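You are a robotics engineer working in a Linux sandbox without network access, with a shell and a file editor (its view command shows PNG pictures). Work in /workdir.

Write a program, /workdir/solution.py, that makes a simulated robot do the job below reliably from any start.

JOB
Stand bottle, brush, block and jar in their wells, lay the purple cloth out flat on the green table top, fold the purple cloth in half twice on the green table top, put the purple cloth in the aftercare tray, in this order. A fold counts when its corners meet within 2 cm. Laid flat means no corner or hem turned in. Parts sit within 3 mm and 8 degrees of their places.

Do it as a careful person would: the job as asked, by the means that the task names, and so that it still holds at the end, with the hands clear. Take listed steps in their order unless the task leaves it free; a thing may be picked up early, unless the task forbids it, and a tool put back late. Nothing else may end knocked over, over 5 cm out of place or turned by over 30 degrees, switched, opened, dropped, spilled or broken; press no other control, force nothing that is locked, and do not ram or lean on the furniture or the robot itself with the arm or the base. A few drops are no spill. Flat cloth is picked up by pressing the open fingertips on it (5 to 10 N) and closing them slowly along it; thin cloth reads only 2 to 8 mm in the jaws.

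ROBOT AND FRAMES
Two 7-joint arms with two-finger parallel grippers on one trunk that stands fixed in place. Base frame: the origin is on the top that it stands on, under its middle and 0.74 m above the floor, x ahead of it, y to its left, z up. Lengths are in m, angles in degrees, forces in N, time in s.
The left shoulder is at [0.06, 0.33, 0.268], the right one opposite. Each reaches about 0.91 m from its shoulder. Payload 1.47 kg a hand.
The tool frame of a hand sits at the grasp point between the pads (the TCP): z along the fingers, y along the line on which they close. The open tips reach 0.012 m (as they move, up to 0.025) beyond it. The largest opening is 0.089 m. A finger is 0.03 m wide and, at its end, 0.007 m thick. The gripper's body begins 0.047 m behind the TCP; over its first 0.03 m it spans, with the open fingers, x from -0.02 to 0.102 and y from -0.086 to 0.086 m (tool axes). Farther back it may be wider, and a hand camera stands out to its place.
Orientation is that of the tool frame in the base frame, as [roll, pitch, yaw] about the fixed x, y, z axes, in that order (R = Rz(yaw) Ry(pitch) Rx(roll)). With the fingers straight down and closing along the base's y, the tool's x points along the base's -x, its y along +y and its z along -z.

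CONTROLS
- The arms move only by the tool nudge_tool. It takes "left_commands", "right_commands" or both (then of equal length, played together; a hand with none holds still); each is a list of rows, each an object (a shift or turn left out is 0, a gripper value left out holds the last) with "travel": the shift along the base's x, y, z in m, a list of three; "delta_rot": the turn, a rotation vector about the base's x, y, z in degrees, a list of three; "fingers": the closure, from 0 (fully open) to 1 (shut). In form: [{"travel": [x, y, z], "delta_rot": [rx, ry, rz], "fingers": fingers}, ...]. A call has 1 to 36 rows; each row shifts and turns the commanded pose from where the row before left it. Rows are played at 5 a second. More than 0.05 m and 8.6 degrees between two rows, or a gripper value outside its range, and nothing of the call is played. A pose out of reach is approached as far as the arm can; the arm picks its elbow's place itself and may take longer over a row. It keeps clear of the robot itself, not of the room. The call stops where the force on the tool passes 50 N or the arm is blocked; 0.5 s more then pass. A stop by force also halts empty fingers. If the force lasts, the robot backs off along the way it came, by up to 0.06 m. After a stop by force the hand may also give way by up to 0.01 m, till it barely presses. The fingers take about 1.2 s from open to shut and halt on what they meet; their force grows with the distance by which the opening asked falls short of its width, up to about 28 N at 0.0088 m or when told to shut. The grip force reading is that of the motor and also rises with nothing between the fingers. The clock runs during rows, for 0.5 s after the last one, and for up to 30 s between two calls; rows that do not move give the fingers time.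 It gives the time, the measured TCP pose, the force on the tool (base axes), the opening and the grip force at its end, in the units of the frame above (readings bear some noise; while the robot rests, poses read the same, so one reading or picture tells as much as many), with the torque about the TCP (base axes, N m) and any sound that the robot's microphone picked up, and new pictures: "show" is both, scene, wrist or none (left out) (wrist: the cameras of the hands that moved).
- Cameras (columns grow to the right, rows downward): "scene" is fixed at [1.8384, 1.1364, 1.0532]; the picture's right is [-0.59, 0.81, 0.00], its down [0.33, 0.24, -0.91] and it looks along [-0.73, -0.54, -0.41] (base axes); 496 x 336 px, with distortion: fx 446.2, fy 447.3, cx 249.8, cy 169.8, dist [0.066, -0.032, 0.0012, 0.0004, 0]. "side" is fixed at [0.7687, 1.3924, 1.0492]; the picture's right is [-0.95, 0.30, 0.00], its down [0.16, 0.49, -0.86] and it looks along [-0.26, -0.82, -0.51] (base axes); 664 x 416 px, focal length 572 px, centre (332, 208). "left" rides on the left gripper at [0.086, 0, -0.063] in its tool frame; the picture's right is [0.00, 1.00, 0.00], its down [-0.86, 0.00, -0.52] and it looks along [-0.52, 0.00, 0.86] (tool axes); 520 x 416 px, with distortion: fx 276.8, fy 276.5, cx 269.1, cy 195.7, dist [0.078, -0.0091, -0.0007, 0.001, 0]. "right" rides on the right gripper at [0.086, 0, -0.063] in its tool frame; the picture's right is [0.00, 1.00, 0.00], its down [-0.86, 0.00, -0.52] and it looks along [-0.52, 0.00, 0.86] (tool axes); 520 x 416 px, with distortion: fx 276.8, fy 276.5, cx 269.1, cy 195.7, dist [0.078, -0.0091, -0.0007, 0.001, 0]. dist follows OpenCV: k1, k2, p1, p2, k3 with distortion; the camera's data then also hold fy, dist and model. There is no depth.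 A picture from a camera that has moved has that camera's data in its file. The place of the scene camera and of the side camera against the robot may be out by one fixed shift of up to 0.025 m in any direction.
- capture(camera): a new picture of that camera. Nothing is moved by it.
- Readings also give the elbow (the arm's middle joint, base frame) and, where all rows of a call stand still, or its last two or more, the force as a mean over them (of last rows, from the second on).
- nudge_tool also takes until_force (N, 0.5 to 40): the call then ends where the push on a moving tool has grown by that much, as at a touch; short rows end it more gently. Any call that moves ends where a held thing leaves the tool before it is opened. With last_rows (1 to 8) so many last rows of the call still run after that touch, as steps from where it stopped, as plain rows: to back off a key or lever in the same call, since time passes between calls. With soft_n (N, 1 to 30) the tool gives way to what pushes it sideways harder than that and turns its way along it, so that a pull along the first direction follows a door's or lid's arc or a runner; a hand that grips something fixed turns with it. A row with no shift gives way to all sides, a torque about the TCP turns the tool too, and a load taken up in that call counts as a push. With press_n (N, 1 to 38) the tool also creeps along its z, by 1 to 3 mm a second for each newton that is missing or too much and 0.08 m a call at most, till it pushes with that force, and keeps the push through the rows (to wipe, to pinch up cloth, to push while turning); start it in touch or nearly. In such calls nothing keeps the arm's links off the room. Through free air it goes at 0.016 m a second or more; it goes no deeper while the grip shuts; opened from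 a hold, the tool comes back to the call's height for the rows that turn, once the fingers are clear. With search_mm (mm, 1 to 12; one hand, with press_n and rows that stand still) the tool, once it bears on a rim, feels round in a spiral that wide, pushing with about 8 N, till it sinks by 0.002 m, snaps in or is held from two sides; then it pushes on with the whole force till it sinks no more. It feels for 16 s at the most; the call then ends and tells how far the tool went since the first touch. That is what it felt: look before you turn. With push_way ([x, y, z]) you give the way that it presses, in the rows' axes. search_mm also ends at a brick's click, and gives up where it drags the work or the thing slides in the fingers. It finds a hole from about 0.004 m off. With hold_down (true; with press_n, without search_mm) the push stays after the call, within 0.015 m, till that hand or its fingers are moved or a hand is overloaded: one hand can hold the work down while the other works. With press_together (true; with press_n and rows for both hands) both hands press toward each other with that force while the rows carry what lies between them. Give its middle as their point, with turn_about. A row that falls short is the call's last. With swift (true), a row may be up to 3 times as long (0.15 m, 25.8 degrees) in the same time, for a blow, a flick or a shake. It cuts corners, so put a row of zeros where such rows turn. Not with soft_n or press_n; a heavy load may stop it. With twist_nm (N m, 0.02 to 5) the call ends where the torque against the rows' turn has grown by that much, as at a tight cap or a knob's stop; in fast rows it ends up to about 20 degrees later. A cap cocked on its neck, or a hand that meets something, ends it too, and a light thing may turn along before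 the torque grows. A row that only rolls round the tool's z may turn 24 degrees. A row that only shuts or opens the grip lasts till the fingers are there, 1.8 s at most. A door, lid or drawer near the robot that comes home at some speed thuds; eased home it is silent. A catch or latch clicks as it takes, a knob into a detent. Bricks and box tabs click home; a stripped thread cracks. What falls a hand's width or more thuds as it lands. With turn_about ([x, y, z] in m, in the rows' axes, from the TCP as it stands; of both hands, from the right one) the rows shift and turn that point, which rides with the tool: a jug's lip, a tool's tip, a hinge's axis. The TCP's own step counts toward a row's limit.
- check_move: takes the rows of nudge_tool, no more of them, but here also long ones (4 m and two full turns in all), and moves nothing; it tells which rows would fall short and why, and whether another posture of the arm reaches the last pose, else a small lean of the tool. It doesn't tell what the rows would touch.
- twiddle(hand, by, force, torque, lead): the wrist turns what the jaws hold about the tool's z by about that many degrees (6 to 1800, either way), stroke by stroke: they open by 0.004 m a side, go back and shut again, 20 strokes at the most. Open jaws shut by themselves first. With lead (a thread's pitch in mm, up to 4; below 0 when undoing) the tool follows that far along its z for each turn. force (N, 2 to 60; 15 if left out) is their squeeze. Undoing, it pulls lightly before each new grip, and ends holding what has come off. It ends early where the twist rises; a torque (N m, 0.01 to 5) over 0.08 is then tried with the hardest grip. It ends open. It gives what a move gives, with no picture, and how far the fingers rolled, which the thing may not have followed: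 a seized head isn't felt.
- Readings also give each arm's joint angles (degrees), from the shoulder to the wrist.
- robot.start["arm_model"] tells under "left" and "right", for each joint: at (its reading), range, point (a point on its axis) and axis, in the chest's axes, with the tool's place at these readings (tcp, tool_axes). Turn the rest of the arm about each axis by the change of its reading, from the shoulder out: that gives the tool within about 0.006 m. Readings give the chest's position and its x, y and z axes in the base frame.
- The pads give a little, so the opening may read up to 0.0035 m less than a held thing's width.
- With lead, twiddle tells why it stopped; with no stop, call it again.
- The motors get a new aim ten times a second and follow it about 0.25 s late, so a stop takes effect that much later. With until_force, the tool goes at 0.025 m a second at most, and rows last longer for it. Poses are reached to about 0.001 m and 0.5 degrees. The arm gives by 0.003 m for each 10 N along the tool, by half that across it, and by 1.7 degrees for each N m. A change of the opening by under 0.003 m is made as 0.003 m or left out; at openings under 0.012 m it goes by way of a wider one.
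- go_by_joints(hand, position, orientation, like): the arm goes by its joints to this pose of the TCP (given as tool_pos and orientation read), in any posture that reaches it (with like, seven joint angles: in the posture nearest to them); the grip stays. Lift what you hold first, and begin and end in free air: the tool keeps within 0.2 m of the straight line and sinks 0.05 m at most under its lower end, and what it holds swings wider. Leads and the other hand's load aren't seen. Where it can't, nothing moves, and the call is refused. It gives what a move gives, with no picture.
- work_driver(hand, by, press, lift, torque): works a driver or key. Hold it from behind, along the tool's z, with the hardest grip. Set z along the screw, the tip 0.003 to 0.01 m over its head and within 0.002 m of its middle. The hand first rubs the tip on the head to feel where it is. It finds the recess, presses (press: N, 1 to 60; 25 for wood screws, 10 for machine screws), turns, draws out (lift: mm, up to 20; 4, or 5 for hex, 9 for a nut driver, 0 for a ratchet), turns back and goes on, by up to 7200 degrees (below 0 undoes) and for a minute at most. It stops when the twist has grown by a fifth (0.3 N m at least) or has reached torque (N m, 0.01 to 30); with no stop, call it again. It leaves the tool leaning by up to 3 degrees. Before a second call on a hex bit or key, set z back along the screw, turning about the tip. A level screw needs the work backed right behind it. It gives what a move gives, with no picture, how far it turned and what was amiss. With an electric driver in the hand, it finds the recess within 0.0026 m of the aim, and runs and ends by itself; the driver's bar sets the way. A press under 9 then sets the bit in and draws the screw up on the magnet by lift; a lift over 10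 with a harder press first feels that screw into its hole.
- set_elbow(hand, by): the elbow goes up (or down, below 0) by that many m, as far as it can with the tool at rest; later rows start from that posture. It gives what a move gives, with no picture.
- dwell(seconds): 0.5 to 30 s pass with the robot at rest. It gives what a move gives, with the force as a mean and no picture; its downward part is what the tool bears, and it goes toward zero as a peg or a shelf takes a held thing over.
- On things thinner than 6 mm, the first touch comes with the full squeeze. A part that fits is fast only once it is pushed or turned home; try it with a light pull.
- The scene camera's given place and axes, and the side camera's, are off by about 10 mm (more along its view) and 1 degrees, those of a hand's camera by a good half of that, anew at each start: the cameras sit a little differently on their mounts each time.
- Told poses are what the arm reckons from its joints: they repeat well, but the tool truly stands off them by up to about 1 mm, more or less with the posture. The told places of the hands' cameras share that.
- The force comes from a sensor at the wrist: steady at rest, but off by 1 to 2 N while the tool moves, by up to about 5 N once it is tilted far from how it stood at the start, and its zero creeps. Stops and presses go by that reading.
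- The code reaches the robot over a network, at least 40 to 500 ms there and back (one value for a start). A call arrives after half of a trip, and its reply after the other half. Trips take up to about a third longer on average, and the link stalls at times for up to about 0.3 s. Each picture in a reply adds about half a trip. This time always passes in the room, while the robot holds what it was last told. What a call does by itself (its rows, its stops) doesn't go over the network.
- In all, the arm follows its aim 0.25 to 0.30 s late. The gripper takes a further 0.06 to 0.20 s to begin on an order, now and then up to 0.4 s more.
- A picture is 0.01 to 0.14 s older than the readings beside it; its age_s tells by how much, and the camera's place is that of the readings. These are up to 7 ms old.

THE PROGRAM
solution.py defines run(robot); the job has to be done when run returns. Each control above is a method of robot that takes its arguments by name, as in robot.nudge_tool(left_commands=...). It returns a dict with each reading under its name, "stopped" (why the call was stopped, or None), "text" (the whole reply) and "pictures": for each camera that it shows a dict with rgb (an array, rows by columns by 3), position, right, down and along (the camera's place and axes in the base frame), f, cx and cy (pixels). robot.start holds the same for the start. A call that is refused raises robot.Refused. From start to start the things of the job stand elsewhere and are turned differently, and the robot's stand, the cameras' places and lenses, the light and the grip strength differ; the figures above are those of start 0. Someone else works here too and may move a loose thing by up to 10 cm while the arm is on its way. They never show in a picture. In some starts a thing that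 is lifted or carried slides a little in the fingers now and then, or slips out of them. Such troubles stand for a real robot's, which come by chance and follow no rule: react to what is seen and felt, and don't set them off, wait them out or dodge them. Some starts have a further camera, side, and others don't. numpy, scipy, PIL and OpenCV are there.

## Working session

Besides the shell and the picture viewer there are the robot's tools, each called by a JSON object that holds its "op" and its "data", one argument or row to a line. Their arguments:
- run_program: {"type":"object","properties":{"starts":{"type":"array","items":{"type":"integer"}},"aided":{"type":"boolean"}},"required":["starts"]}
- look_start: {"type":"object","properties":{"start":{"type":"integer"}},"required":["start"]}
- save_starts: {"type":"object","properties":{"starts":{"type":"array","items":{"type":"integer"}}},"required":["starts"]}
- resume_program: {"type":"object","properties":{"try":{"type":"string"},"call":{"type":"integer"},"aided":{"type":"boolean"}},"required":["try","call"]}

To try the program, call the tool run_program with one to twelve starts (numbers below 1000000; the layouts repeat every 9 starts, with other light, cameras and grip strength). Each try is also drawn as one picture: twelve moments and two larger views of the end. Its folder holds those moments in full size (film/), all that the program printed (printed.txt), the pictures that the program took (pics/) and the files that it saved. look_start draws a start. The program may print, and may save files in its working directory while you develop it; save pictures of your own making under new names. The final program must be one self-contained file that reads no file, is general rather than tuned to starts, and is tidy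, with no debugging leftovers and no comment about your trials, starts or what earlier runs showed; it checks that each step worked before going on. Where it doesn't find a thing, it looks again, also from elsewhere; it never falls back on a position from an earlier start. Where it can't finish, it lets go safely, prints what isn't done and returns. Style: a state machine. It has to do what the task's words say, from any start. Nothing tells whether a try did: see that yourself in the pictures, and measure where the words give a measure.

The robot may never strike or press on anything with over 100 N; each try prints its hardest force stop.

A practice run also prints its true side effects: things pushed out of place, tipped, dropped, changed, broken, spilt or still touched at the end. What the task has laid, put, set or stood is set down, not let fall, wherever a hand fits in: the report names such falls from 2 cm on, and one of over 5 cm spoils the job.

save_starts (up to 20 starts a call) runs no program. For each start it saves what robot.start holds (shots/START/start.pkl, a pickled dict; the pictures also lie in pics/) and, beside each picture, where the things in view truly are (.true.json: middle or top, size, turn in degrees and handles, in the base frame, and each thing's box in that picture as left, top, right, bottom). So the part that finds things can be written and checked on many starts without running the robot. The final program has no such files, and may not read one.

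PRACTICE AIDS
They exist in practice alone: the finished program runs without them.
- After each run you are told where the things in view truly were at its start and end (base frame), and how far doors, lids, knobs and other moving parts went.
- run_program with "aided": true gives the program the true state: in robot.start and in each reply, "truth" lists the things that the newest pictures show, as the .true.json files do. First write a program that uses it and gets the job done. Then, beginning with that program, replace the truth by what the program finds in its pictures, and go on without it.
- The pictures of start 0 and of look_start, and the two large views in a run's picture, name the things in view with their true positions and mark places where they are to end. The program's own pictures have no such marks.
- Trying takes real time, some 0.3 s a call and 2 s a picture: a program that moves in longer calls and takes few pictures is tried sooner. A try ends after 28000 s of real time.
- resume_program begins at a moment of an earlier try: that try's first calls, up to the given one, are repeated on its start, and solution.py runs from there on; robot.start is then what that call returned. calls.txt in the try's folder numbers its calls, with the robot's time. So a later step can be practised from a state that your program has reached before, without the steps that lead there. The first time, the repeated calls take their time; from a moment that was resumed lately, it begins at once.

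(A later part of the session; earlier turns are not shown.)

```bash
cd /workdir && cat src/c_rig.py src/h_cloth.py src/i_fold.py
```

```text
# ---------------------------------------------------------------- driving the robot

class Rig:
    """The robot with its commanded poses, and moves that are checked before they are made."""

    SAFE_MARGIN = 0.02
    HIGH = 0.17

    def __init__(self, robot):
        self.robot = robot
        self.reading = robot.start
        chest = Pose(np.array(robot.start["chest position"], float),
                     np.array(robot.start["chest axes"], float).T)
        self.arms = {h: Arm(robot.start["arm_model"][h], chest) for h in HANDS}
        self.aim = {h: self.pose(h) for h in HANDS}
        self.pressed = dict.fromkeys(HANDS, False)
        self.chance = np.random.default_rng(0)
        self.cameras = {h: Camera(robot.start["pictures"][h], self.pose(h)) for h in HANDS}

    def pose(self, hand):
        axes = Rotation.from_euler("xyz", self.reading[hand + "_orientation"], degrees=True)
        return Pose(np.array(self.reading[hand + "_tool_pos"], float), axes.as_matrix())

    def joints(self, hand):
        return np.array([self.reading[hand + "_joint angles"]], float)

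    def opening(self, hand):
        return float(self.reading[hand + "_grip_width"])

    def force(self, hand):
        return np.array(self.reading[hand + "_force"], float)

    def other_balls(self, hand):
        other = HANDS[1 - HANDS.index(hand)]
        return self.arms[other].balls(self.joints(other))[0]

    def look(self, hand):
        picture = self.robot.capture(camera=hand)["pictures"][hand]
        return View(picture, self.cameras[hand], self.pose(hand), self.opening(hand))

    def play(self, rows, **options):
        """Play rows, given for each hand; return why the robot stopped early, if it did."""
        length = max(map(len, rows.values()))
        for first in range(0, length, 36):
            chunk = {h: (r + [{}] * length)[first:min(first + 36, length)] for h, r in rows.items()}
            self.reading = self.robot.nudge_tool(
                **{h + "_commands": r for h, r in chunk.items()}, **options)
            for hand, played in chunk.items():
                aim = self.aim[hand]
                for row in played:
                    aim = Pose(aim.p + row.get("travel", 0), turn(row.get("delta_rot", 0 * UP), 1) @ aim.R)
                now = self.pose(hand)
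                astray = np.linalg.norm(aim.p - now.p) > 0.008 or np.linalg.norm(aim.turn_to(now)) > 3
                pressing = bool(self.reading["stopped"]) or "press_n" in options
                self.aim[hand] = now if pressing or astray or self.pressed[hand] else aim
                self.pressed[hand] = pressing
            if self.reading["stopped"]:
                return self.reading["stopped"]
        return None

    def rows(self, paths, speed):
        """Rows that take the hands through their waypoints in step, easing in and out."""
        paths = {h: [self.aim[h]] + list(path) for h, path in paths.items()}
        legs = len(next(iter(paths.values()))) - 1
        rows = {h: [] for h in paths}
        for leg in range(legs):
            shifts = {h: path[leg + 1].p - path[leg].p for h, path in paths.items()}
            turns = {h: path[leg].turn_to(path[leg + 1]) for h, path in paths.items()}
            size = max(max(np.linalg.norm(shifts[h]) / (speed / 5), np.linalg.norm(turns[h]) / 8)
                       for h in paths)
            shares = [1.0] * max(1, int(np.ceil(size)))
            if size > 1 and leg == 0:
                shares = [0.4] + shares
            if size > 1 and leg == legs - 1:
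                shares = shares + [0.4]
            for share in np.array(shares) / sum(shares):
                for h in paths:
                    rows[h].append({"travel": (shifts[h] * share).tolist(),
                                    "delta_rot": (turns[h] * share).tolist()})
        return rows

    def move(self, paths, speed=0.2, openings=None, rest=0, **options):
        """Move along waypoints; a stop that was not asked for is Trouble."""
        rows = self.rows(paths, speed)
        for hand, opening in (openings or {}).items():
            rows[hand][0]["fingers"] = closure(opening)
        stop = self.play({h: r + [{}] * rest for h, r in rows.items()}, **options)
        if stop and "until_force" not in options:
            raise Trouble(stop)
        if not stop and any(np.linalg.norm(self.pose(h).p - path[-1].p) > 0.012 for h, path in paths.items()):
            raise Trouble("the arm fell short")
        return stop

    def grip(self, openings, steps=1, rest=2, **options):
        """Bring the fingers to these openings, in even steps."""
        rows = {h: [{"fingers": closure(w)} for w in np.linspace(self.opening(h), goal, steps + 1)[1:]]
                + [{}] * rest for h, goal in openings.items()}
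        return self.play(rows, **options)

    def margin_along(self, hand, q, poses):
        """For each starting posture, the arm's least margin along the poses."""
        arm = self.arms[hand]
        path, held = arm.follow(q, sample_path(poses))
        return np.where(held, arm.margin(path, self.other_balls(hand)).min(1), -1.0)

    def best_posture(self, hand, poses):
        """The posture at the first pose from which the others are best followed, and its margin."""
        arm, now = self.arms[hand], self.joints(hand)
        continued, held = arm.follow(now, sample_path([self.aim[hand], poses[0]]))
        q = np.vstack([continued[held, -1], arm.postures(poses[0])])
        if not len(q):
            return None, -1.0
        margins = self.margin_along(hand, q, poses)
        merit = np.minimum(margins, 1.5 * self.SAFE_MARGIN) - 2e-5 * np.linalg.norm(q - now, axis=1)
        merit[:held.sum()] += 0.01 * (margins[:held.sum()] > 0.015)
        return q[merit.argmax()], float(margins[merit.argmax()])

    def best_pair(self, paths):
        """Postures at the paths' starts that let both arms follow them in step, and their margin."""
        counts = np.max([[len(sample_path([a, b])) for a, b in zip(p, p[1:])] for p in paths.values()], 0)
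        choices = {}
        for hand, poses in paths.items():
            arm, now = self.arms[hand], self.joints(hand)
            continued, held = arm.follow(now, sample_path([self.aim[hand], poses[0]]))
            q = np.vstack([continued[held, -1], arm.postures(poses[0])])
            if not len(q):
                return None, -1.0
            steps = [a.toward(b, (k + 1) / n) for a, b, n in zip(poses, poses[1:], counts) for k in range(n)]
            path, held = arm.follow(q, steps)
            margins = np.where(held, arm.margin(path).min(1), -1.0)
            effort = 2e-5 * np.linalg.norm(q - now, axis=1)
            order = np.argsort(effort - np.minimum(margins, 1.5 * self.SAFE_MARGIN))[:12]
            choices[hand] = [(q[i], margins[i], effort[i], arm.balls(path[i])) for i in order]
        rated = []
        for left, right in itertools.product(choices["left"], choices["right"]):
            apart = np.linalg.norm(left[3][:, :, None] - right[3][:, None], axis=-1)
            margin = min(left[1], right[1], (apart - Arm.RADII[:, None] - Arm.RADII).min())
            merit = min(margin, 1.5 * self.SAFE_MARGIN) - left[2] - right[2]
            rated.append((merit, {"left": left[0], "right": right[0]}, margin))
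        return max(rated, key=lambda entry: entry[0])[1:]

    def travel(self, hand, goal, then=(), opening=None, obstacles=(), posture=None, strict=False):
        """Take an empty hand through free air to a pose from which `then` can be followed.

        `posture` is the one to change to if the present one won't do; with `strict`, no other will.
        """
        start = self.aim[hand]
        width = max(self.opening(hand), opening or 0)
        high = [start.raised(max(0, self.HIGH - start.p[2])), goal.raised(max(0, self.HIGH - goal.p[2]))]
        openings = None if opening is None else {hand: opening}
        if posture is None:
            posture, margin = self.best_posture(hand, [high[1], goal, *then])
        else:
            margin = self.margin_along(hand, posture[None], [high[1], goal, *then])[0]
        if margin < 0:
            raise Trouble(f"the {hand} arm has no clear posture there")
        here = self.arms[hand].margin(self.joints(hand), self.other_balls(hand))[0]
        needed = min(self.SAFE_MARGIN, margin - 0.003, here - 0.003)
        room = min(0.015, hand_clearance([start, goal], width, obstacles) - 0.002)
        halfway = high[0].toward(high[1], 0.5)
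        other_way = Pose(halfway.p, turn(UP, 180) @ halfway.R)
        for route in ([goal], high + [goal], [high[0], other_way, high[1], goal]):
            reached = self.arms[hand].follow(self.joints(hand), sample_path([start, *route]))[0][0, -1]
            if strict and np.abs(reached - posture).max() > 8:
                continue
            if (hand_clearance(sample_path([start, *route]), width, obstacles) > room
                    and self.margin_along(hand, self.joints(hand), [start, *route, *then])[0] > needed):
                return self.move({hand: route}, openings=openings, rest=1)
        if start.p[2] < self.HIGH - 0.005:
            self.move({hand: high[:1]})
        self.swing(hand, high[1], posture)
        return self.move({hand: [goal]}, openings=openings, rest=1)

    def bring_both(self, choices, opening, obstacles):
        """Take both hands to the start of the first pair of paths that suits the arms, and return it."""
        best = (0.008, None, None)
        for paths in choices:
            if all(hand_clearance(sample_path(path), opening, obstacles) > 0.001 for path in paths.values()):
                postures, margin = self.best_pair(paths)
                best = max(best, (margin, paths, postures), key=lambda entry: entry[0])
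                if margin > self.SAFE_MARGIN:
                    break
        margin, paths, postures = best
        print('pair', margin, postures)
        if paths is None:
            raise Trouble("the arms cannot take this together")
        for hand in ("right", "left"):
            self.travel(hand, paths[hand][0], (), opening, obstacles, postures[hand], strict=True)
        return paths

    def pinch(self, hands, drift=None, force=7):
        """Press the open fingertips on the cloth and shut them along it, while the hands drift."""
        unloaded = {hand: self.force(hand) for hand in hands}
        for hand in hands:
            if not self.move({hand: [self.aim[hand].raised(-0.04)]}, 0.025, until_force=5):
                raise Trouble("there is nothing under the fingers")
        for _ in range(8):
            self.play({hand: [{}] * 3 for hand in hands}, press_n=force, push_way=[0, 0, -1])
            if all((self.force(hand) - unloaded[hand])[2] > 0.65 * force for hand in hands):
                break
        self.stroke(hands, 0.0, drift, 8, press_n=force, push_way=[0, 0, -1])
        self.move({hand: [self.aim[hand].raised(0.006)] for hand in hands}, 0.05)
        print('pinched', [self.opening(hand) for hand in hands])

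    def stroke(self, hands, opening, drift, steps, **options):
        """Open or shut by steps; with a drift, a unit vector, one finger of each hand stands still."""
        rows = {}
        for hand in hands:
            start = self.opening(hand)
            shift = 1e-5 * UP if drift is None else drift * abs(opening - start) / 2 / steps
            rows[hand] = [{"fingers": closure(w), "travel": shift.tolist()}
                          for w in np.linspace(start, opening, steps + 1)[1:]] + [{}]
        self.play(rows, **options)

    def look_at(self, hand, point, height, yaws=(180, 150, 210, 120, 240, 90, 270), obstacles=()):
        """Look down on a point, from the first of the yaws that the arm can take with ease."""
        poses = [self.cameras[hand].over(point, height, yaw, tilt) for yaw in yaws for tilt in (20, 5)]
        poses = [pose for pose in poses if hand_clearance([pose], MAX_OPENING, obstacles) > 0.02]
        now = self.joints(hand)
        for pose in poses:
            if self.margin_along(hand, now, [self.aim[hand].raised(0.01), pose])[0] > self.SAFE_MARGIN:
                break
        else:
            pose = max(poses, key=lambda p: min(self.best_posture(hand, [p, p])[1], self.SAFE_MARGIN))
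        self.travel(hand, pose, opening=MAX_OPENING, obstacles=obstacles)
        if self.opening(hand) < MAX_OPENING - 0.002:
            self.grip({hand: MAX_OPENING})
        return self.look(hand)

    def swing(self, hand, goal, posture):
        """Change posture by the joints, along a route that keeps clear of everything."""
        arm = self.arms[hand]
        for attempt in range(5):
            now = self.joints(hand)[0]
            route = arm.route(now, posture, self.other_balls(hand), self.chance, attempt == 0)
            try:
                for q in [hop for a, b in zip([now, *route], route) for hop in arm.hops(a, b)][:-1]:
                    p, R = arm.forward(q[None])[:2]
                    self.by_joints(hand, Pose(p[0], R[0]), q)
                if route:
                    return self.by_joints(hand, goal, posture)
            except self.robot.Refused:
                continue
        raise Trouble(f"the {hand} arm cannot change its posture")

    def by_joints(self, hand, goal, posture):
        angles = Rotation.from_matrix(goal.R).as_euler("xyz", degrees=True)
        self.reading = self.robot.go_by_joints(
            hand=hand, position=goal.p.tolist(), orientation=angles.tolist(), like=posture.tolist())
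        self.aim[hand] = self.pose(hand)
        if self.reading["stopped"]:
            raise Trouble(self.reading["stopped"])


def closure(opening):
    return float(np.clip(1 - opening / MAX_OPENING, 0, 1))


# ---------------------------------------------------------------- the cloth's outline

CLOTH_SIDE = 0.277


@dataclass(frozen=True, eq=False)
class Patch:
    """The cloth as one picture shows it: its outline on the table, counterclockwise, 2 mm a point."""
    outline: np.ndarray
    whole: bool

    @staticmethod
    def seen_in(view, z=0.002):
        purple = cv2.morphologyEx((view.labels == PURPLE).astype(np.uint8), cv2.MORPH_OPEN, np.ones((3, 3)))
        mask = cv2.dilate(purple, np.ones((5, 5))) & (view.tint[..., 1] > 0.22)
        mask = cv2.resize(cv2.GaussianBlur(mask * 255.0, (0, 0), 0.7), None, fx=2, fy=2) > 110
        contours = cv2.findContours(mask.astype(np.uint8), cv2.RETR_EXTERNAL, cv2.CHAIN_APPROX_NONE)[0]
        for contour in sorted(contours, key=cv2.contourArea, reverse=True)[:3]:
            pixels = contour[:, 0] / 2 - 0.25
            ring = view.on_plane(np.vstack([pixels, pixels[:1]]), z) * (1, 1, 0)
            area = cv2.contourArea(ring[:, :2].astype(np.float32), oriented=True)
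            if abs(area) > 0.003 and over_table(ring).mean() > 0.3:
                ring = ndimage.gaussian_filter1d(ring[::int(np.sign(area))], 1.5, axis=0, mode="wrap")
                run = np.r_[0, np.cumsum(np.linalg.norm(np.diff(ring, axis=0), axis=1))]
                outline = np.stack([np.interp(np.arange(0, run[-1], 0.002), run, axis) for axis in ring.T], 1)
                near = pixels[:, None] + block_points((-4, 4), (-4, 4), (0,))[:, :2]
                return Patch(outline, not (view.label_at(near) == HIDDEN).any())
        return None

    @property
    def area(self):
        return cv2.contourArea(self.outline[:, :2].astype(np.float32))

    @property
    def middle(self):
        return (self.outline.min(0) + self.outline.max(0)) / 2

    @property
    def corners(self):
        """The outermost points toward the near right, far right, far left and near left."""
        angle = wrap(cv2.minAreaRect(self.outline[:, :2].astype(np.float32))[2], 90)
        diagonals = np.array([heading(angle + k) for k in (-135, -45, 45, 135)])
        return self.outline[(self.outline @ diagonals.T).argmax(0)]

    @property
    def sides(self):
        """The lengths of the right, far, left and near side."""
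        return np.linalg.norm(np.roll(self.corners, -1, 0) - self.corners, axis=1)

    def covers(self, points):
        """How far inside the outline each point lies."""
        ring = self.outline[:, :2].astype(np.float32)
        return np.array([cv2.pointPolygonTest(ring, (float(x), float(y)), True) for x, y, _ in points])

    def is_rectangle(self, length, width, tolerance):
        """Whether it is an even rectangle of that length along x and that width, with all its corners."""
        corners = self.corners
        diagonals = np.linalg.norm(corners[:2] - corners[2:], axis=1)
        quad = cv2.contourArea(corners[:, :2].astype(np.float32))
        return (np.abs(self.sides - (length, width, length, width)).max() < tolerance
                and np.abs(diagonals - np.hypot(length, width)).max() < 1.3 * tolerance
                and abs(self.area - quad) < tolerance * (length + width) / 2)

    def hems(self):
        """Pairs of corners with a whole side of the cloth between them, the cleanest first.

        Going from the first corner to the second, the cloth lies on the left.
        """
        ring = self.outline
        back, ahead = unit(np.roll(ring, 10, 0) - ring), unit(np.roll(ring, -10, 0) - ring)
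        sharp = np.sum(back * ahead, 1) - 2 * (np.cross(ahead, back)[:, 2] < 0)
        tips = np.flatnonzero((sharp == ndimage.maximum_filter1d(sharp, 17, mode="wrap")) & (sharp > -0.65))
        found = []
        for i, j in itertools.permutations(tips, 2):
            edge = np.roll(ring, -i, 0)[:(j - i) % len(ring) + 1]
            length, inward = np.linalg.norm(ring[j] - ring[i]), np.cross(UP, unit(ring[j] - ring[i]))
            flaw = (abs(length - CLOTH_SIDE) + 0.5 * np.abs((edge - ring[i]) @ inward).max()
                    + 0.015 * (abs(sharp[i]) + abs(sharp[j])))
            if flaw < 0.06:
                found.append((flaw, ring[i], ring[j]))
        return sorted(found, key=lambda entry: entry[0])


class TableEdge:
    """The table's far edge, along the y axis of its pose."""

    @staticmethod
    def outline(view, pose):
        return Portion(TableEdge.Top, low=(-0.001, -0.2, -1), high=(1, 0.2, 1)).outline(view, pose)

    class Top:
        @staticmethod
        def outline(view, pose):
            return visible_samples(view, pose, rectangle(0.05, 0.21, 0)[[0, 1, 3, 2]] - (0.05, 0, 0), (1, 1, 1), PURPLE)


# ---------------------------------------------------------------- ways of the hands with the cloth

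TIP = 0.0255
HEM_PINCH = 0.036


def tips_at(point, R):
    """The pose that puts the shut fingertips at the point."""
    return Pose(np.asarray(point, float) - TIP * R[:, 2], R)


def bar_paths(bars, span, first, yaws):
    """Each hand's poses at the ends of a bar, given as rows of (middle, bearing, roll).

    The hand `first` has the end from which the bearing runs; the roll points the fingers to its right.
    """
    second = HANDS[1 - HANDS.index(first)]
    return {hand: [tips_at(middle + end * span / 2 * heading(angle),
                           turn(heading(angle), -roll) @ hand_axes(angle + yaw)) for middle, angle, roll in bars]
            for hand, end, yaw in zip((first, second), (-1, 1), yaws)}


def flat_spot(obstacles, edge):
    """Where the cloth can be swept out with the most room at its sides, and that room."""
    half = CLOTH_SIDE / 2
    border = block_points(np.linspace(-half - 0.05, half, 34), (-half, half), (0.005,))
    best = (-np.inf, None, 0.0)
    for y, yaw in itertools.product(np.arange(-0.22, -0.03, 0.003), range(-12, 13, 2)):
        reach = half * (np.cos(np.radians(yaw)) + abs(np.sin(np.radians(yaw))))
        spot = Pose(np.array([edge - 0.018 - reach, y, 0]), turn(UP, yaw))
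        room = min(box.distance(spot.apply(border)).min() for box in obstacles)
        merit = min(room, 0.035) - 0.0007 * abs(yaw) - 0.05 * abs(y + 0.13)
        best = max(best, (merit, spot, room), key=lambda entry: entry[0])
    return best[1:]


def laying_bars(a, b, spot):
    """From a pinch at the ends of the hem a-b, up till the cloth hangs free, and out over the spot."""
    along = unit(b - a)
    inward = np.cross(UP, along)
    middle = (a + b) / 2 + (0.004 + HEM_PINCH / 2) * inward
    start = bearing(along)
    end = bearing(spot.R[:, 0]) - 90
    start = end + wrap(start - end, 180)
    lift = [(middle + 0.15 * UP, start, 0), (middle + 0.012 * UP, start, 0),
            (middle + 0.02 * inward + 0.05 * UP, start, 0),
            (spot.apply((-0.02, 0, 0.2)) * 0.7 + 0.3 * at_height(middle, 0.2), start + 0.25 * (end - start), 0),
            (spot.apply((-0.06, 0, 0.28)), start + 0.8 * (end - start), 20)]
    sweep = [(-0.14, 0.28, 35), (-0.225, 0.26, 42), (-0.189, 0.215, 38), (-0.069, 0.12, 20),
             (0.031, 0.035, 0), (0.091, 0.015, 0), (0.096, 0.002, 0)]
    return lift + [(spot.apply((u, 0, z)), end, roll) for u, z, roll in sweep]


def halving_bars(near, far, crease):
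    """From a pinch at both ends of the cloth's middle line, up, and out toward the left to the crease's place."""
    middle, start = (near + far) / 2, bearing(far - near)
    lift = [(middle + z * UP, start, 0) for z in (0.15, 0.012, 0.15)]
    sweep = [(-0.215, 0.145, 12), (-0.21, 0.118, 20), (-0.16, 0.1, 25), (-0.07, 0.045, 25),
             (-0.01, 0.015, 25), (0, 0.005, 25)]
    return lift + [(crease + (0, y, z), 0, roll) for y, z, roll in sweep]


SCOOP_OPENING, SCOOP_ROLL, SCOOP_LEAN = 0.06, 28, 13


def scoop_pose(point, hand, roll, opening):
    """The pose, leaning off the other hand, that puts the inner edge of the far fingertip at the point."""
    R = turn((0, 1, 0), roll) @ hand_axes(270 if hand == "left" else 90, -SCOOP_LEAN)
    outward = R[:, 1] * np.sign(R[0, 1])
    return Pose(point - (tip_reach(opening) + 0.0015) * R[:, 2] - opening / 2 * outward, R)


def page_turn(hand, far, near):
    """Poses that come under the overhanging hem at `far`, shut on it, and turn it over onto `near`."""
    under = far + (-0.009, 0, -0.0152)
    scoop = [(0.02, 0.17), (0.016, 0.035), (0.016, 0), (0, 0), (-0.002, 0.013), (-0.01, 0.021)]
    come = [scoop_pose(under + (x, 0, z), hand, SCOOP_ROLL - 14 * (z > 0.1), SCOOP_OPENING) for x, z in scoop]
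    held = under + (-0.01, 0, 0.021)
    shut = [scoop_pose(held, hand, SCOOP_ROLL, w) for w in np.linspace(SCOOP_OPENING, 0.003, 7)[1:]]
    laid = near + (0.026, 0, 0.015)
    radius = np.linalg.norm(held - laid) / 2
    arc = [scoop_pose(held + (laid - held) * (1 - np.cos(a)) / 2 + 0.85 * radius * np.sin(a) * UP, hand,
                      SCOOP_ROLL - (SCOOP_ROLL + 3) * min(1, a / 2.1), 0.003)
           for a in np.radians([20, 45, 70, 90, 110, 135, 160, 180])]
    away = [arc[-1].shifted(by) for by in np.array([(-0.005, 0, 0), (-0.025, 0, 0.003), (-0.035, 0, 0.04)])]
    return come, shut, arc, away
```

```bash
cd /workdir && cat src/f_things.py src/g_plan.py src/l_scene.py
```

```text
# ---------------------------------------------------------------- the things of the job

def rectangle(half_x, half_y, z):
    return block_points((-half_x, half_x), (-half_y, half_y), (z,))


def frame_points(half_x, half_y, z):
    """Points along the sides of a level rectangle."""
    xs, ys = np.linspace(-half_x, half_x, 7), np.linspace(-half_y, half_y, 5)
    return np.vstack([block_points(xs, (-half_y, half_y), (z,)), block_points((-half_x, half_x), ys, (z,))])


def circle(radius, z, count):
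    return np.array([radius * heading(angle) + z * UP for angle in np.arange(count) * 360 / count])


class WoodenTray:
    size = (0.33, 0.2, 0.018)
    floor = 0.006
    body = np.vstack([rectangle(0.1647, 0.1, 0), rectangle(0.1652, 0.1005, 0.0163)])
    skin = Skin.of((frame_points(0.155, 0.09, 0.012), UP, WOOD), (frame_points(0.08, 0.04, floor), UP, WOOD),
                   (frame_points(0.178, 0.113, floor), UP, TABLE))

    @classmethod
    def outline(cls, view, pose):
        return visible_samples(view, pose, rim_of(view, pose, cls.body), (1, 0, -1), PURPLE)

    @classmethod
    def search(cls, views):
        around = block_points((-0.04, 0, 0.04), (-0.04, 0, 0.04), (0,))
        spots = (blobs(views, WOOD, cls.floor, 1)[:, None] + around).reshape(-1, 3)
        return cls.skin.search(views, *poses_around(spots, cls.floor * UP, np.eye(3), 15), 0.02, covers=PURPLE)


class Tray:
    """The aftercare tray; its x axis points from the wells to the cloth's compartment."""
    size = (0.258, 0.194, 0.028)
    floor, insert_top = 0.004, 0.0258
    wells_x, compartment_x = -0.092, 0.032
    body = np.vstack([rectangle(0.1255, 0.0935, 0), rectangle(0.1272, 0.0952, 0.003),
                      rectangle(0.1292, 0.0971, 0.0253), rectangle(0.128, 0.0959, 0.028)])
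    skin = Skin.of((block_points((-0.119, -0.065), np.linspace(-0.085, 0.085, 9), (insert_top,)), UP, DARK),
                   (frame_points(0.075, 0.08, 0.016) + (0.04, 0, 0), UP, PALE),
                   (frame_points(0.14, 0.108, 0.014), UP, TABLE))

    @classmethod
    def outline(cls, view, pose):
        """The tray against the table, the dark insert against the tray, and the wells' mouths."""
        eye, (back, front), half = pose.local(view.pose.p), (cls.wells_x - 0.032, cls.wells_x + 0.032), 0.092
        rear, left, right = np.where([eye[0] < back, eye[1] > half, eye[1] < -half], 0.0272, cls.insert_top)
        foot = cls.floor if eye[0] > front else cls.insert_top
        insert = np.array([(back, -half, rear), (back, half, rear), (back, half, left), (front, half, left),
                           (front, half, foot), (front, -half, foot), (front, -half, right), (back, -half, right)])
        covers = PURPLE | PINK | TEAL | GOLD | WOOD
        samples = (visible_samples(view, pose, rim_of(view, pose, cls.body), (1, -1, 0), covers)
                   + visible_samples(view, pose, insert, (-1, -1, -1), covers,
                                     inside=[rim_of(view, pose, rectangle(0.127, 0.095, 0.0272))]))
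        for part in PARTS:
            mouth, bottom = (rim_of(view, pose, part.well + (cls.wells_x, part.well_y, z))
                             for z in (cls.insert_top, cls.floor))
            samples += visible_samples(view, pose, mouth, (1, 1, 1), covers, inside=[bottom])
            samples += visible_samples(view, pose, mouth, (-1, -1, -1), covers, outside=[bottom])
        return samples

    @classmethod
    def boxes(cls, pose):
        """The insert and the compartment's three outer walls."""
        walls = [((-0.0945, 0), (0.069, 0.194)), ((0.1265, 0), (0.005, 0.194)),
                 ((0, -0.0945), (0.258, 0.005)), ((0, 0.0945), (0.258, 0.005))]
        return [Box(pose @ Pose(at_height(at, 0), np.eye(3)), (*size, cls.size[2])) for at, size in walls]

    @classmethod
    def search(cls, views):
        anchor = np.array([cls.wells_x, 0, cls.insert_top])
        spots = blobs(views, DARK, cls.insert_top, 2)
        return cls.skin.search(views, *poses_around(spots, anchor, np.eye(3), 10), 0.015, covers=PURPLE)


class Part:
    """A part; its frame has the origin in the middle of its foot and z along its axis.

    It is told by its `mark`, a colour and the height at which that is seen.  The fingertips
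    grip it from `grip_from` upward.  `well` is the outline of its well.
    """

    def __init__(self, name, size, skin, well, mark, well_y, grip_from):
        self.name, self.size, self.skin, self.well = name, size, skin, well
        self.mark, self.well_y, self.grip_from = mark, well_y, grip_from
        x, y, z = size
        self.corners = block_points((-x / 2, 0, x / 2), (-y / 2, 0, y / 2), np.linspace(0, z, 4))

    def seat(self, tray):
        return tray @ Pose(np.array([Tray.wells_x, self.well_y, Tray.floor]), np.eye(3))

    def search(self, views, floor=0.0, within=over_table):
        """The best fit, standing or lying on the floor at that height, if any is convincing."""
        colours, along = self.mark
        around = block_points((-0.01, 0, 0.01), (-0.01, 0, 0.01), (0,))
        rests = [(np.eye(3), along, 0.0), (turn((1, 0, 0), 90), self.size[1] / 2, 0.1)]
        rests += [] if self.round else [(turn((0, 1, 0), 90), self.size[0] / 2, 0.1)]
        best = (0.0, None)
        for rest, height, doubt in rests:
            spots = (blobs(views, colours, floor + height, 6, within)[:, None] + around).reshape(-1, 3)
            step = 360 if self.round and not doubt else 15
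            pose, match = self.skin.search(views, *poses_around(spots, along * UP, rest, step), 0.006, unseen=0.45)
            fit = match > 0.35 and fit_outline(views, self, pose, reaches=(6, 4, 3, 2))
            if fit and fit.count > 25 and fit.support > 0.5 and match + fit.support - doubt > max(best[0], 1.15):
                best = (match + fit.support - doubt, fit.pose)
        return best[1]


class RoundPart(Part):
    """A turned part, from convex `pieces` of (z, radius) and `bands` of (z, z, slope, colours), in mm."""
    round = True

    def __init__(self, name, pieces, bands, top, well_radius, **rest):
        self.bodies = [np.vstack([circle(r / 1000, z / 1000, 40) for z, r in piece]) for piece in pieces]
        profile = np.vstack(pieces) / 1000
        height, radius = profile.max(0)
        patches = [(circle(0.6 * profile[-1, 1], height, 8), UP, top)]
        patches += [(circle(np.interp(z / 1000, *profile.T), z / 1000, 10), circle(1, slope, 10), colours)
                    for *ends, slope, colours in bands for z in ends]
        super().__init__(name, (2 * radius, 2 * radius, height), Skin.of(*patches),
                         circle(well_radius / 1000, 0, 40), **rest)

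    def box(self, pose):
        return Box(pose, self.size, self.size[0] / 2)

    def outline(self, view, pose):
        rims = [rim_of(view, pose, body) for body in self.bodies]
        return [line for k, rim in enumerate(rims)
                for line in visible_samples(view, pose, rim, None, outside=rims[:k] + rims[k + 1:])]


class Block(Part):
    """The buffing block: pink all round, but for its two broad grey faces."""
    round = False

    def __init__(self, name, **rest):
        xs, ys, zs = (-0.01, 0, 0.01), (-0.004, 0.004), (0.01, 0.03, 0.05)
        ends = [(block_points(xs, ys, (z,)), side * UP, PINK) for z, side in ((0.06, 1), (0, -1))]
        sides = [(block_points((0.015 * side,), ys, zs), (side, 0, 0), PINK) for side in (-1, 1)]
        faces = [(block_points(xs, (0.008 * side,), zs), (0, side, 0), GREY) for side in (-1, 1)]
        super().__init__(name, (0.03, 0.016, 0.06), Skin.of(*ends, *sides, *faces),
                         rectangle(0.016, 0.009, 0), **rest)

    def box(self, pose):
        return Box(pose, self.size)

    def outline(self, view, pose):
        eye, xs, zs = pose.local(view.pose.p), (-0.0148, 0.0148), (0.0005, 0.0582)
        body = block_points(xs, (-0.008, 0.008), zs)
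        pink = [rim_of(view, pose, body[body[:, axis] == end]) for axis, ends in ((0, xs), (2, zs))
                for end, side in zip(ends, (-1, 1)) if side * (eye[axis] - end) > 0.02]
        lines = visible_samples(view, pose, rim_of(view, pose, body), None, outside=pink)
        return lines + [line for k, rim in enumerate(pink) for line in
                        visible_samples(view, pose, rim, (1, -1, 0), outside=pink[:k] + pink[k + 1:])]


@dataclass(frozen=True, eq=False)
class Portion:
    """A thing of which only the outline inside a box, in its own frame, is to count."""
    thing: object
    low: tuple = (-1, -1, -1)
    high: tuple = (1, 1, 1)

    def outline(self, view, pose):
        return [(points[kept], pixels[kept], normals[kept], contrast)
                for points, pixels, normals, contrast in self.thing.outline(view, pose)
                for kept in [((points > self.low) & (points < self.high)).all(1)] if kept.any()]


PARTS = (
    RoundPart("bottle", [[(0, 14), (2, 15), (55, 15), (61, 9)], [(61, 8.8), (79, 8.8)]],
              [(4, 12, 0, TEAL), (26, 44, 0, GREY), (54, 58, 0.7, TEAL), (66, 75, 0, GREY)], GREY, 16.1,
              mark=(TEAL, 0.05), well_y=-0.0677, grip_from=0.031),
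    RoundPart("brush", [[(0, 8.5), (2, 9.4), (38, 9.9), (52, 9.2)], [(52, 9), (68, 10.8), (76, 8)]],
              [(6, 36, 0, WOOD), (60, 70, 0, GREY)], GREY, 10.8,
              mark=(WOOD, 0.03), well_y=-0.0252, grip_from=0.036),
    Block("block", mark=(PINK, 0.055), well_y=0.012, grip_from=0.031),
    RoundPart("jar", [[(0, 20), (30, 20.4), (42, 20.4)]],
              [(8, 22, 0, GREY | TABLE), (34, 39, 0.3, GOLD | WOOD)], GOLD | WOOD | PALE, 21.2,
              mark=(GOLD | WOOD, 0.04), well_y=0.0615, grip_from=0.0275),
)


# ---------------------------------------------------------------- planning a part's transfer

@dataclass(frozen=True, eq=False)
class Transfer:
    """How the right hand takes a part from `pick` to `place`."""
    pick: Pose
    place: Pose
    grasp: Pose
    width: float
    way: list = field(default_factory=list)
    posture: np.ndarray = None

    @property
    def hover(self):
        return self.pick.raised(max(0.065, 0.115 - self.pick.p[2]))


def grasp_on(part, yaw, tilt):
    """The hand's pose on an upright part, in the part's frame, and the part's width there."""
    R = hand_axes(yaw, tilt)
    width = part.size[1] if abs(R[1, 1]) > 0.5 else part.size[0]
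    fingertip = finger_points(width)[:5].mean(0) * UP
    lowest = (finger_points(width) @ R.T)[:, 2].min()
    pad = R @ (fingertip - 0.008 * UP)
    return Pose(np.array([-pad[0], -pad[1], part.grip_from - lowest]), R), width


def carrying_way(start, end, grasp, part, width, obstacles):
    """Waypoints from above one place to above another: low where there is room, else over the top."""
    def raised_to(pose, foot_z):
        return pose.raised(foot_z - (pose @ grasp.inverse()).apply(part.corners)[:, 2].min())

    def room(way):
        poses = sample_path(way)
        load = np.vstack([(pose @ grasp.inverse()).apply(part.corners) for pose in poses])
        return min([hand_clearance(poses, width, obstacles)] + [b.distance(load).min() for b in obstacles])

    first, last = raised_to(start, 0.04), raised_to(end, 0.04)
    enough = min(0.01, room([first, first]) - 0.001, room([last, last]) - 0.001)
    middle = first.toward(last, 0.5)
    ways = [[first, last]] + [[first, middle.shifted(reach * heading(angle)), last]
                              for reach in (0.05, 0.1) for angle in range(0, 360, 45)]
    over = [raised_to(start, 0.095), raised_to(end, 0.095)]
    return next((way for way in ways if room(way) > enough), [first, *over, last])


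def stands(pose):
    return pose.R[2, 2] > 0.9


def facings(part, pose, goal, yaw):
    """Poses that look the same as the part's, and what turning the part from each would cost."""
    if not part.round:
        flips = [Pose(0 * UP, np.eye(3)), Pose(part.size[2] * UP, turn((1, 0, 0), 180))]
        alike = [pose @ flip @ Pose(0 * UP, turn(UP, spin)) for flip in flips for spin in (0, 180)]
        return [(facing, np.linalg.norm(facing.turn_to(goal)) / 120) for facing in alike]
    if stands(pose):
        return [(Pose(pose.p, turn(UP, spin) @ goal.R), abs(spin) / 120)
                for spin in (0, -20, 20, -45, 45, -70, 70, -90, 90)]
    alike = [Pose(pose.p, pose.R @ turn(UP, side - yaw)) for side in (-90, 90)]
    return [(facing, np.linalg.norm(facing.turn_to(goal)) / 120) for facing in alike]


def plan_transfer(rig, part, pose, goal, obstacles):
    """Choose a grasp and an arm posture that suit both where the part is and its well."""
    def gap(at, opening):
        return hand_clearance([at, at.raised(0.03)], opening, obstacles)

    options = []
    tilts = (0, -15, 15, -30, 30, 42) if stands(pose) else (-42, -35, 48, 55)
    for yaw, tilt in itertools.product(range(0, 360, 15 if part.round else 90), tilts):
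        grasp, width = grasp_on(part, yaw, tilt)
        place_gap = gap(goal @ grasp, width + 0.008)
        for facing, effort in facings(part, pose, goal, yaw) if place_gap > 0.002 else ():
            pick = facing @ grasp
            if pick.R[2, 2] > -0.5 or abs(pick.R[2, 1]) > 0.2:
                continue
            pick = pick.raised(max(0, 0.002 - pick.apply(finger_points(width))[:, 2].min()))
            pick_gap, held = gap(pick, width + 0.016), facing.inverse() @ pick
            if pick_gap > 0.002:
                cost = (abs(tilt + 3) / 30 + effort + 60 * max(0, 0.014 - pick_gap)
                        + 150 * max(0, 0.012 - place_gap) + abs(wrap(yaw - 240)) / 400)
                options.append((cost, Transfer(pick, goal @ held, held, width)))
    return choose_transfer(rig, part, options, obstacles)


def choose_transfer(rig, part, options, obstacles):
    """The cheapest option that the arm can carry out with a margin."""
    arm, known, best = rig.arms["right"], {}, (np.inf, None)

    def margin_at(pose):
        key = (*pose.p.round(3), *pose.R.round(1).ravel())
        if key not in known:
            known[key] = np.max(arm.margin(arm.postures(pose, 60)), initial=-1.0)
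        return known[key]

    for cost, option in sorted(options, key=lambda entry: entry[0]):
        if cost > best[0] - 0.3:
            break
        if any(cost + tightness(margin_at(pose)) > best[0] - 0.3 for pose in (option.place, option.pick)):
            continue
        way = carrying_way(option.pick, option.place, option.grasp, part, option.width, obstacles)
        above = option.hover.raised(max(0, rig.HIGH - option.hover.p[2]))
        posture, margin = rig.best_posture(
            "right", [above, option.pick, *way, option.place, option.place.raised(0.1)])
        if cost + tightness(margin) < best[0]:
            best = cost + tightness(margin), replace(option, way=way, posture=posture)
    if best[1] is None:
        raise Trouble(f"no clear way to move the {part.name}")
    return best[1]


def tightness(margin):
    return np.inf if margin < 0.002 else 100 * max(0.0, 0.025 - margin)


# ---------------------------------------------------------------- what stands where

class Scene:
    """Where the trays and the parts were last seen."""

    def __init__(self):
        self.tray = self.board = None
        self.edge = TABLE_X[1]
        self.loose = {}
        self.seated = set()

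    def parts(self):
        return {**self.loose, **{part: part.seat(self.tray) for part in self.seated}}

    def obstacles(self, but=None):
        boxes = (Tray.boxes(self.tray) if self.tray else []) + ([Box(self.board, WoodenTray.size)] if self.board else [])
        return boxes + [part.box(pose) for part, pose in self.parts().items() if part is not but]

    def clear_of_parts(self, views, but=None, also=()):
        bodies = [pose.apply(part.corners) for part, pose in self.parts().items() if part is not but]
        return [view.without(bodies + list(also)) for view in views]

    def update_tray(self, views, also=()):
        """Refit the aftercare tray, or find it anew; say whether it was seen."""
        fit = fit_outline(self.clear_of_parts(views, also=also), Tray, self.tray, reaches=(10, 6, 3, 2))
        if not (fit.support > 0.6 and fit.count > 50):
            pose, match = Tray.search(views)
            fit = match > 0.5 and fit_outline(views, Tray, pose, reaches=(12, 8, 5, 3, 2))
            if not (fit and fit.support > 0.6 and fit.count > 120):
                return False
        self.tray = fit.pose
        return True

    def update_board(self, views):
        pose, match = WoodenTray.search(views)
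        fit = match > 0.7 and fit_outline(views, WoodenTray, pose, reaches=(10, 6, 3, 2))
        if fit and fit.support > 0.75 and fit.count > 80:
            self.board = fit.pose

    def update_edge(self, views):
        fit = fit_outline(views, TableEdge, Pose(np.array([self.edge, -0.13, 0]), np.eye(3)),
                          (0.01, 0, 0, 0, 0, 0), (16, 8, 4, 2))
        print('edge', fit.support, fit.count, fit.pose.p[0])
        if fit.support > 0.7 and fit.count > 25:
            self.edge = fit.pose.p[0]

    def sits_in_well(self, views, part):
        """Whether the views show the part standing on the floor of its well."""
        seat, proud = part.seat(self.tray), Tray.insert_top
        fit = fit_outline(views, Portion(part, low=(-1, -1, proud)), seat, (0.002, 0.002, 0.003, 0, 0, 2), (4, 3, 2))
        match = part.skin.above(proud).match(views, seat.p[None], seat.R[None])[0]
        print('sits', part.name, round(fit.support, 2), round(match, 2), (fit.pose.p - seat.p).round(4))
        return match > 0.45 and fit.support > 0.4 and (np.abs(fit.pose.p - seat.p) < (0.005, 0.005, 0.011)).all()

    def find_part(self, views, part):
        """Look for a loose part on the table, then in and on the tray; note and return its pose."""
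        others = [pose.apply(other.corners) for other, pose in self.parts().items() if other is not part]
        views = [view.without(others + [self.board.apply(WoodenTray.body)]) for view in views]

        def over(low, high):
            return lambda p: (np.abs(self.tray.local(p)[:, :2] - ((low + high) / 2, 0)) < ((high - low) / 2, 0.095)).all(1)

        for floor, within in ((0.0, lambda p: over_table(p) & ~over(-0.128, 0.128)(p)),
                              (Tray.floor, over(-0.06, 0.128)), (Tray.insert_top, over(-0.128, -0.06))):
            pose = part.search(views, floor, within)
            if pose:
                self.loose[part] = pose
                return pose
        return None

    def find_parts(self, views):
        """Sort the parts into seated and loose ones, those of unique colour first; return the rest."""
        self.seated = {part for part in PARTS if self.sits_in_well(views, part)}
        self.loose = {}
        bottle, brush, block, jar = PARTS
        return [part for part in (bottle, block, jar, brush)
                if part not in self.seated and not self.find_part(views, part)]

    def well_in_view(self, view, part, held):
        """The part's seat, by the edges round its well, where the camera's errors are the held part's."""
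        middle = np.array([Tray.wells_x, part.well_y, Tray.insert_top])
        views = self.clear_of_parts([view], also=[held.apply(part.corners)])
        near = Portion(Tray, middle - (0.04, 0.05, 0.01), middle + (0.04, 0.05, 0.002))
        fit = fit_outline(views, near, self.tray, (0.001, 0.001, 0, 0, 0, 0), (3, 2))
        print('well', round(fit.support, 2), fit.count, fit.pose.p - self.tray.p)
        return part.seat(fit.pose if fit.support > 0.6 else self.tray)


def pose_in_hand(view, part, expected):
    """The held part's pose in the tool frame, free to have slid or turned between the pads."""
    level = hand_axes(bearing(view.tool.R[:, 1]) - 90)
    fits = [fit_outline([view.between_fingers()], part, view.tool @ expected,
                        (0.003, 0.0005, 0.006, 0, 4, 0), reaches, level)
            for reaches in ((6, 4, 2), (30, 20, 12, 7, 4, 2))]
    print('in hand', [round(fit.support, 2) for fit in fits])
    return view.tool.inverse() @ (fits[1] if fits[1].support > fits[0].support + 0.1 else fits[0]).pose


def foot_in_view(view, part, expected):
    """The held part's pose, shifted sideways till its foot lies on the picture's edges."""
    fit = fit_outline([view.between_fingers()], Portion(part, high=(1, 1, 0.02)), expected,
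                      (0.0015, 0.0015, 0, 0, 0, 0), (6, 4, 2))
    print('foot', round(fit.support, 2), fit.count, fit.pose.p - expected.p)
    return fit.pose if fit.support > 0.6 else expected
```

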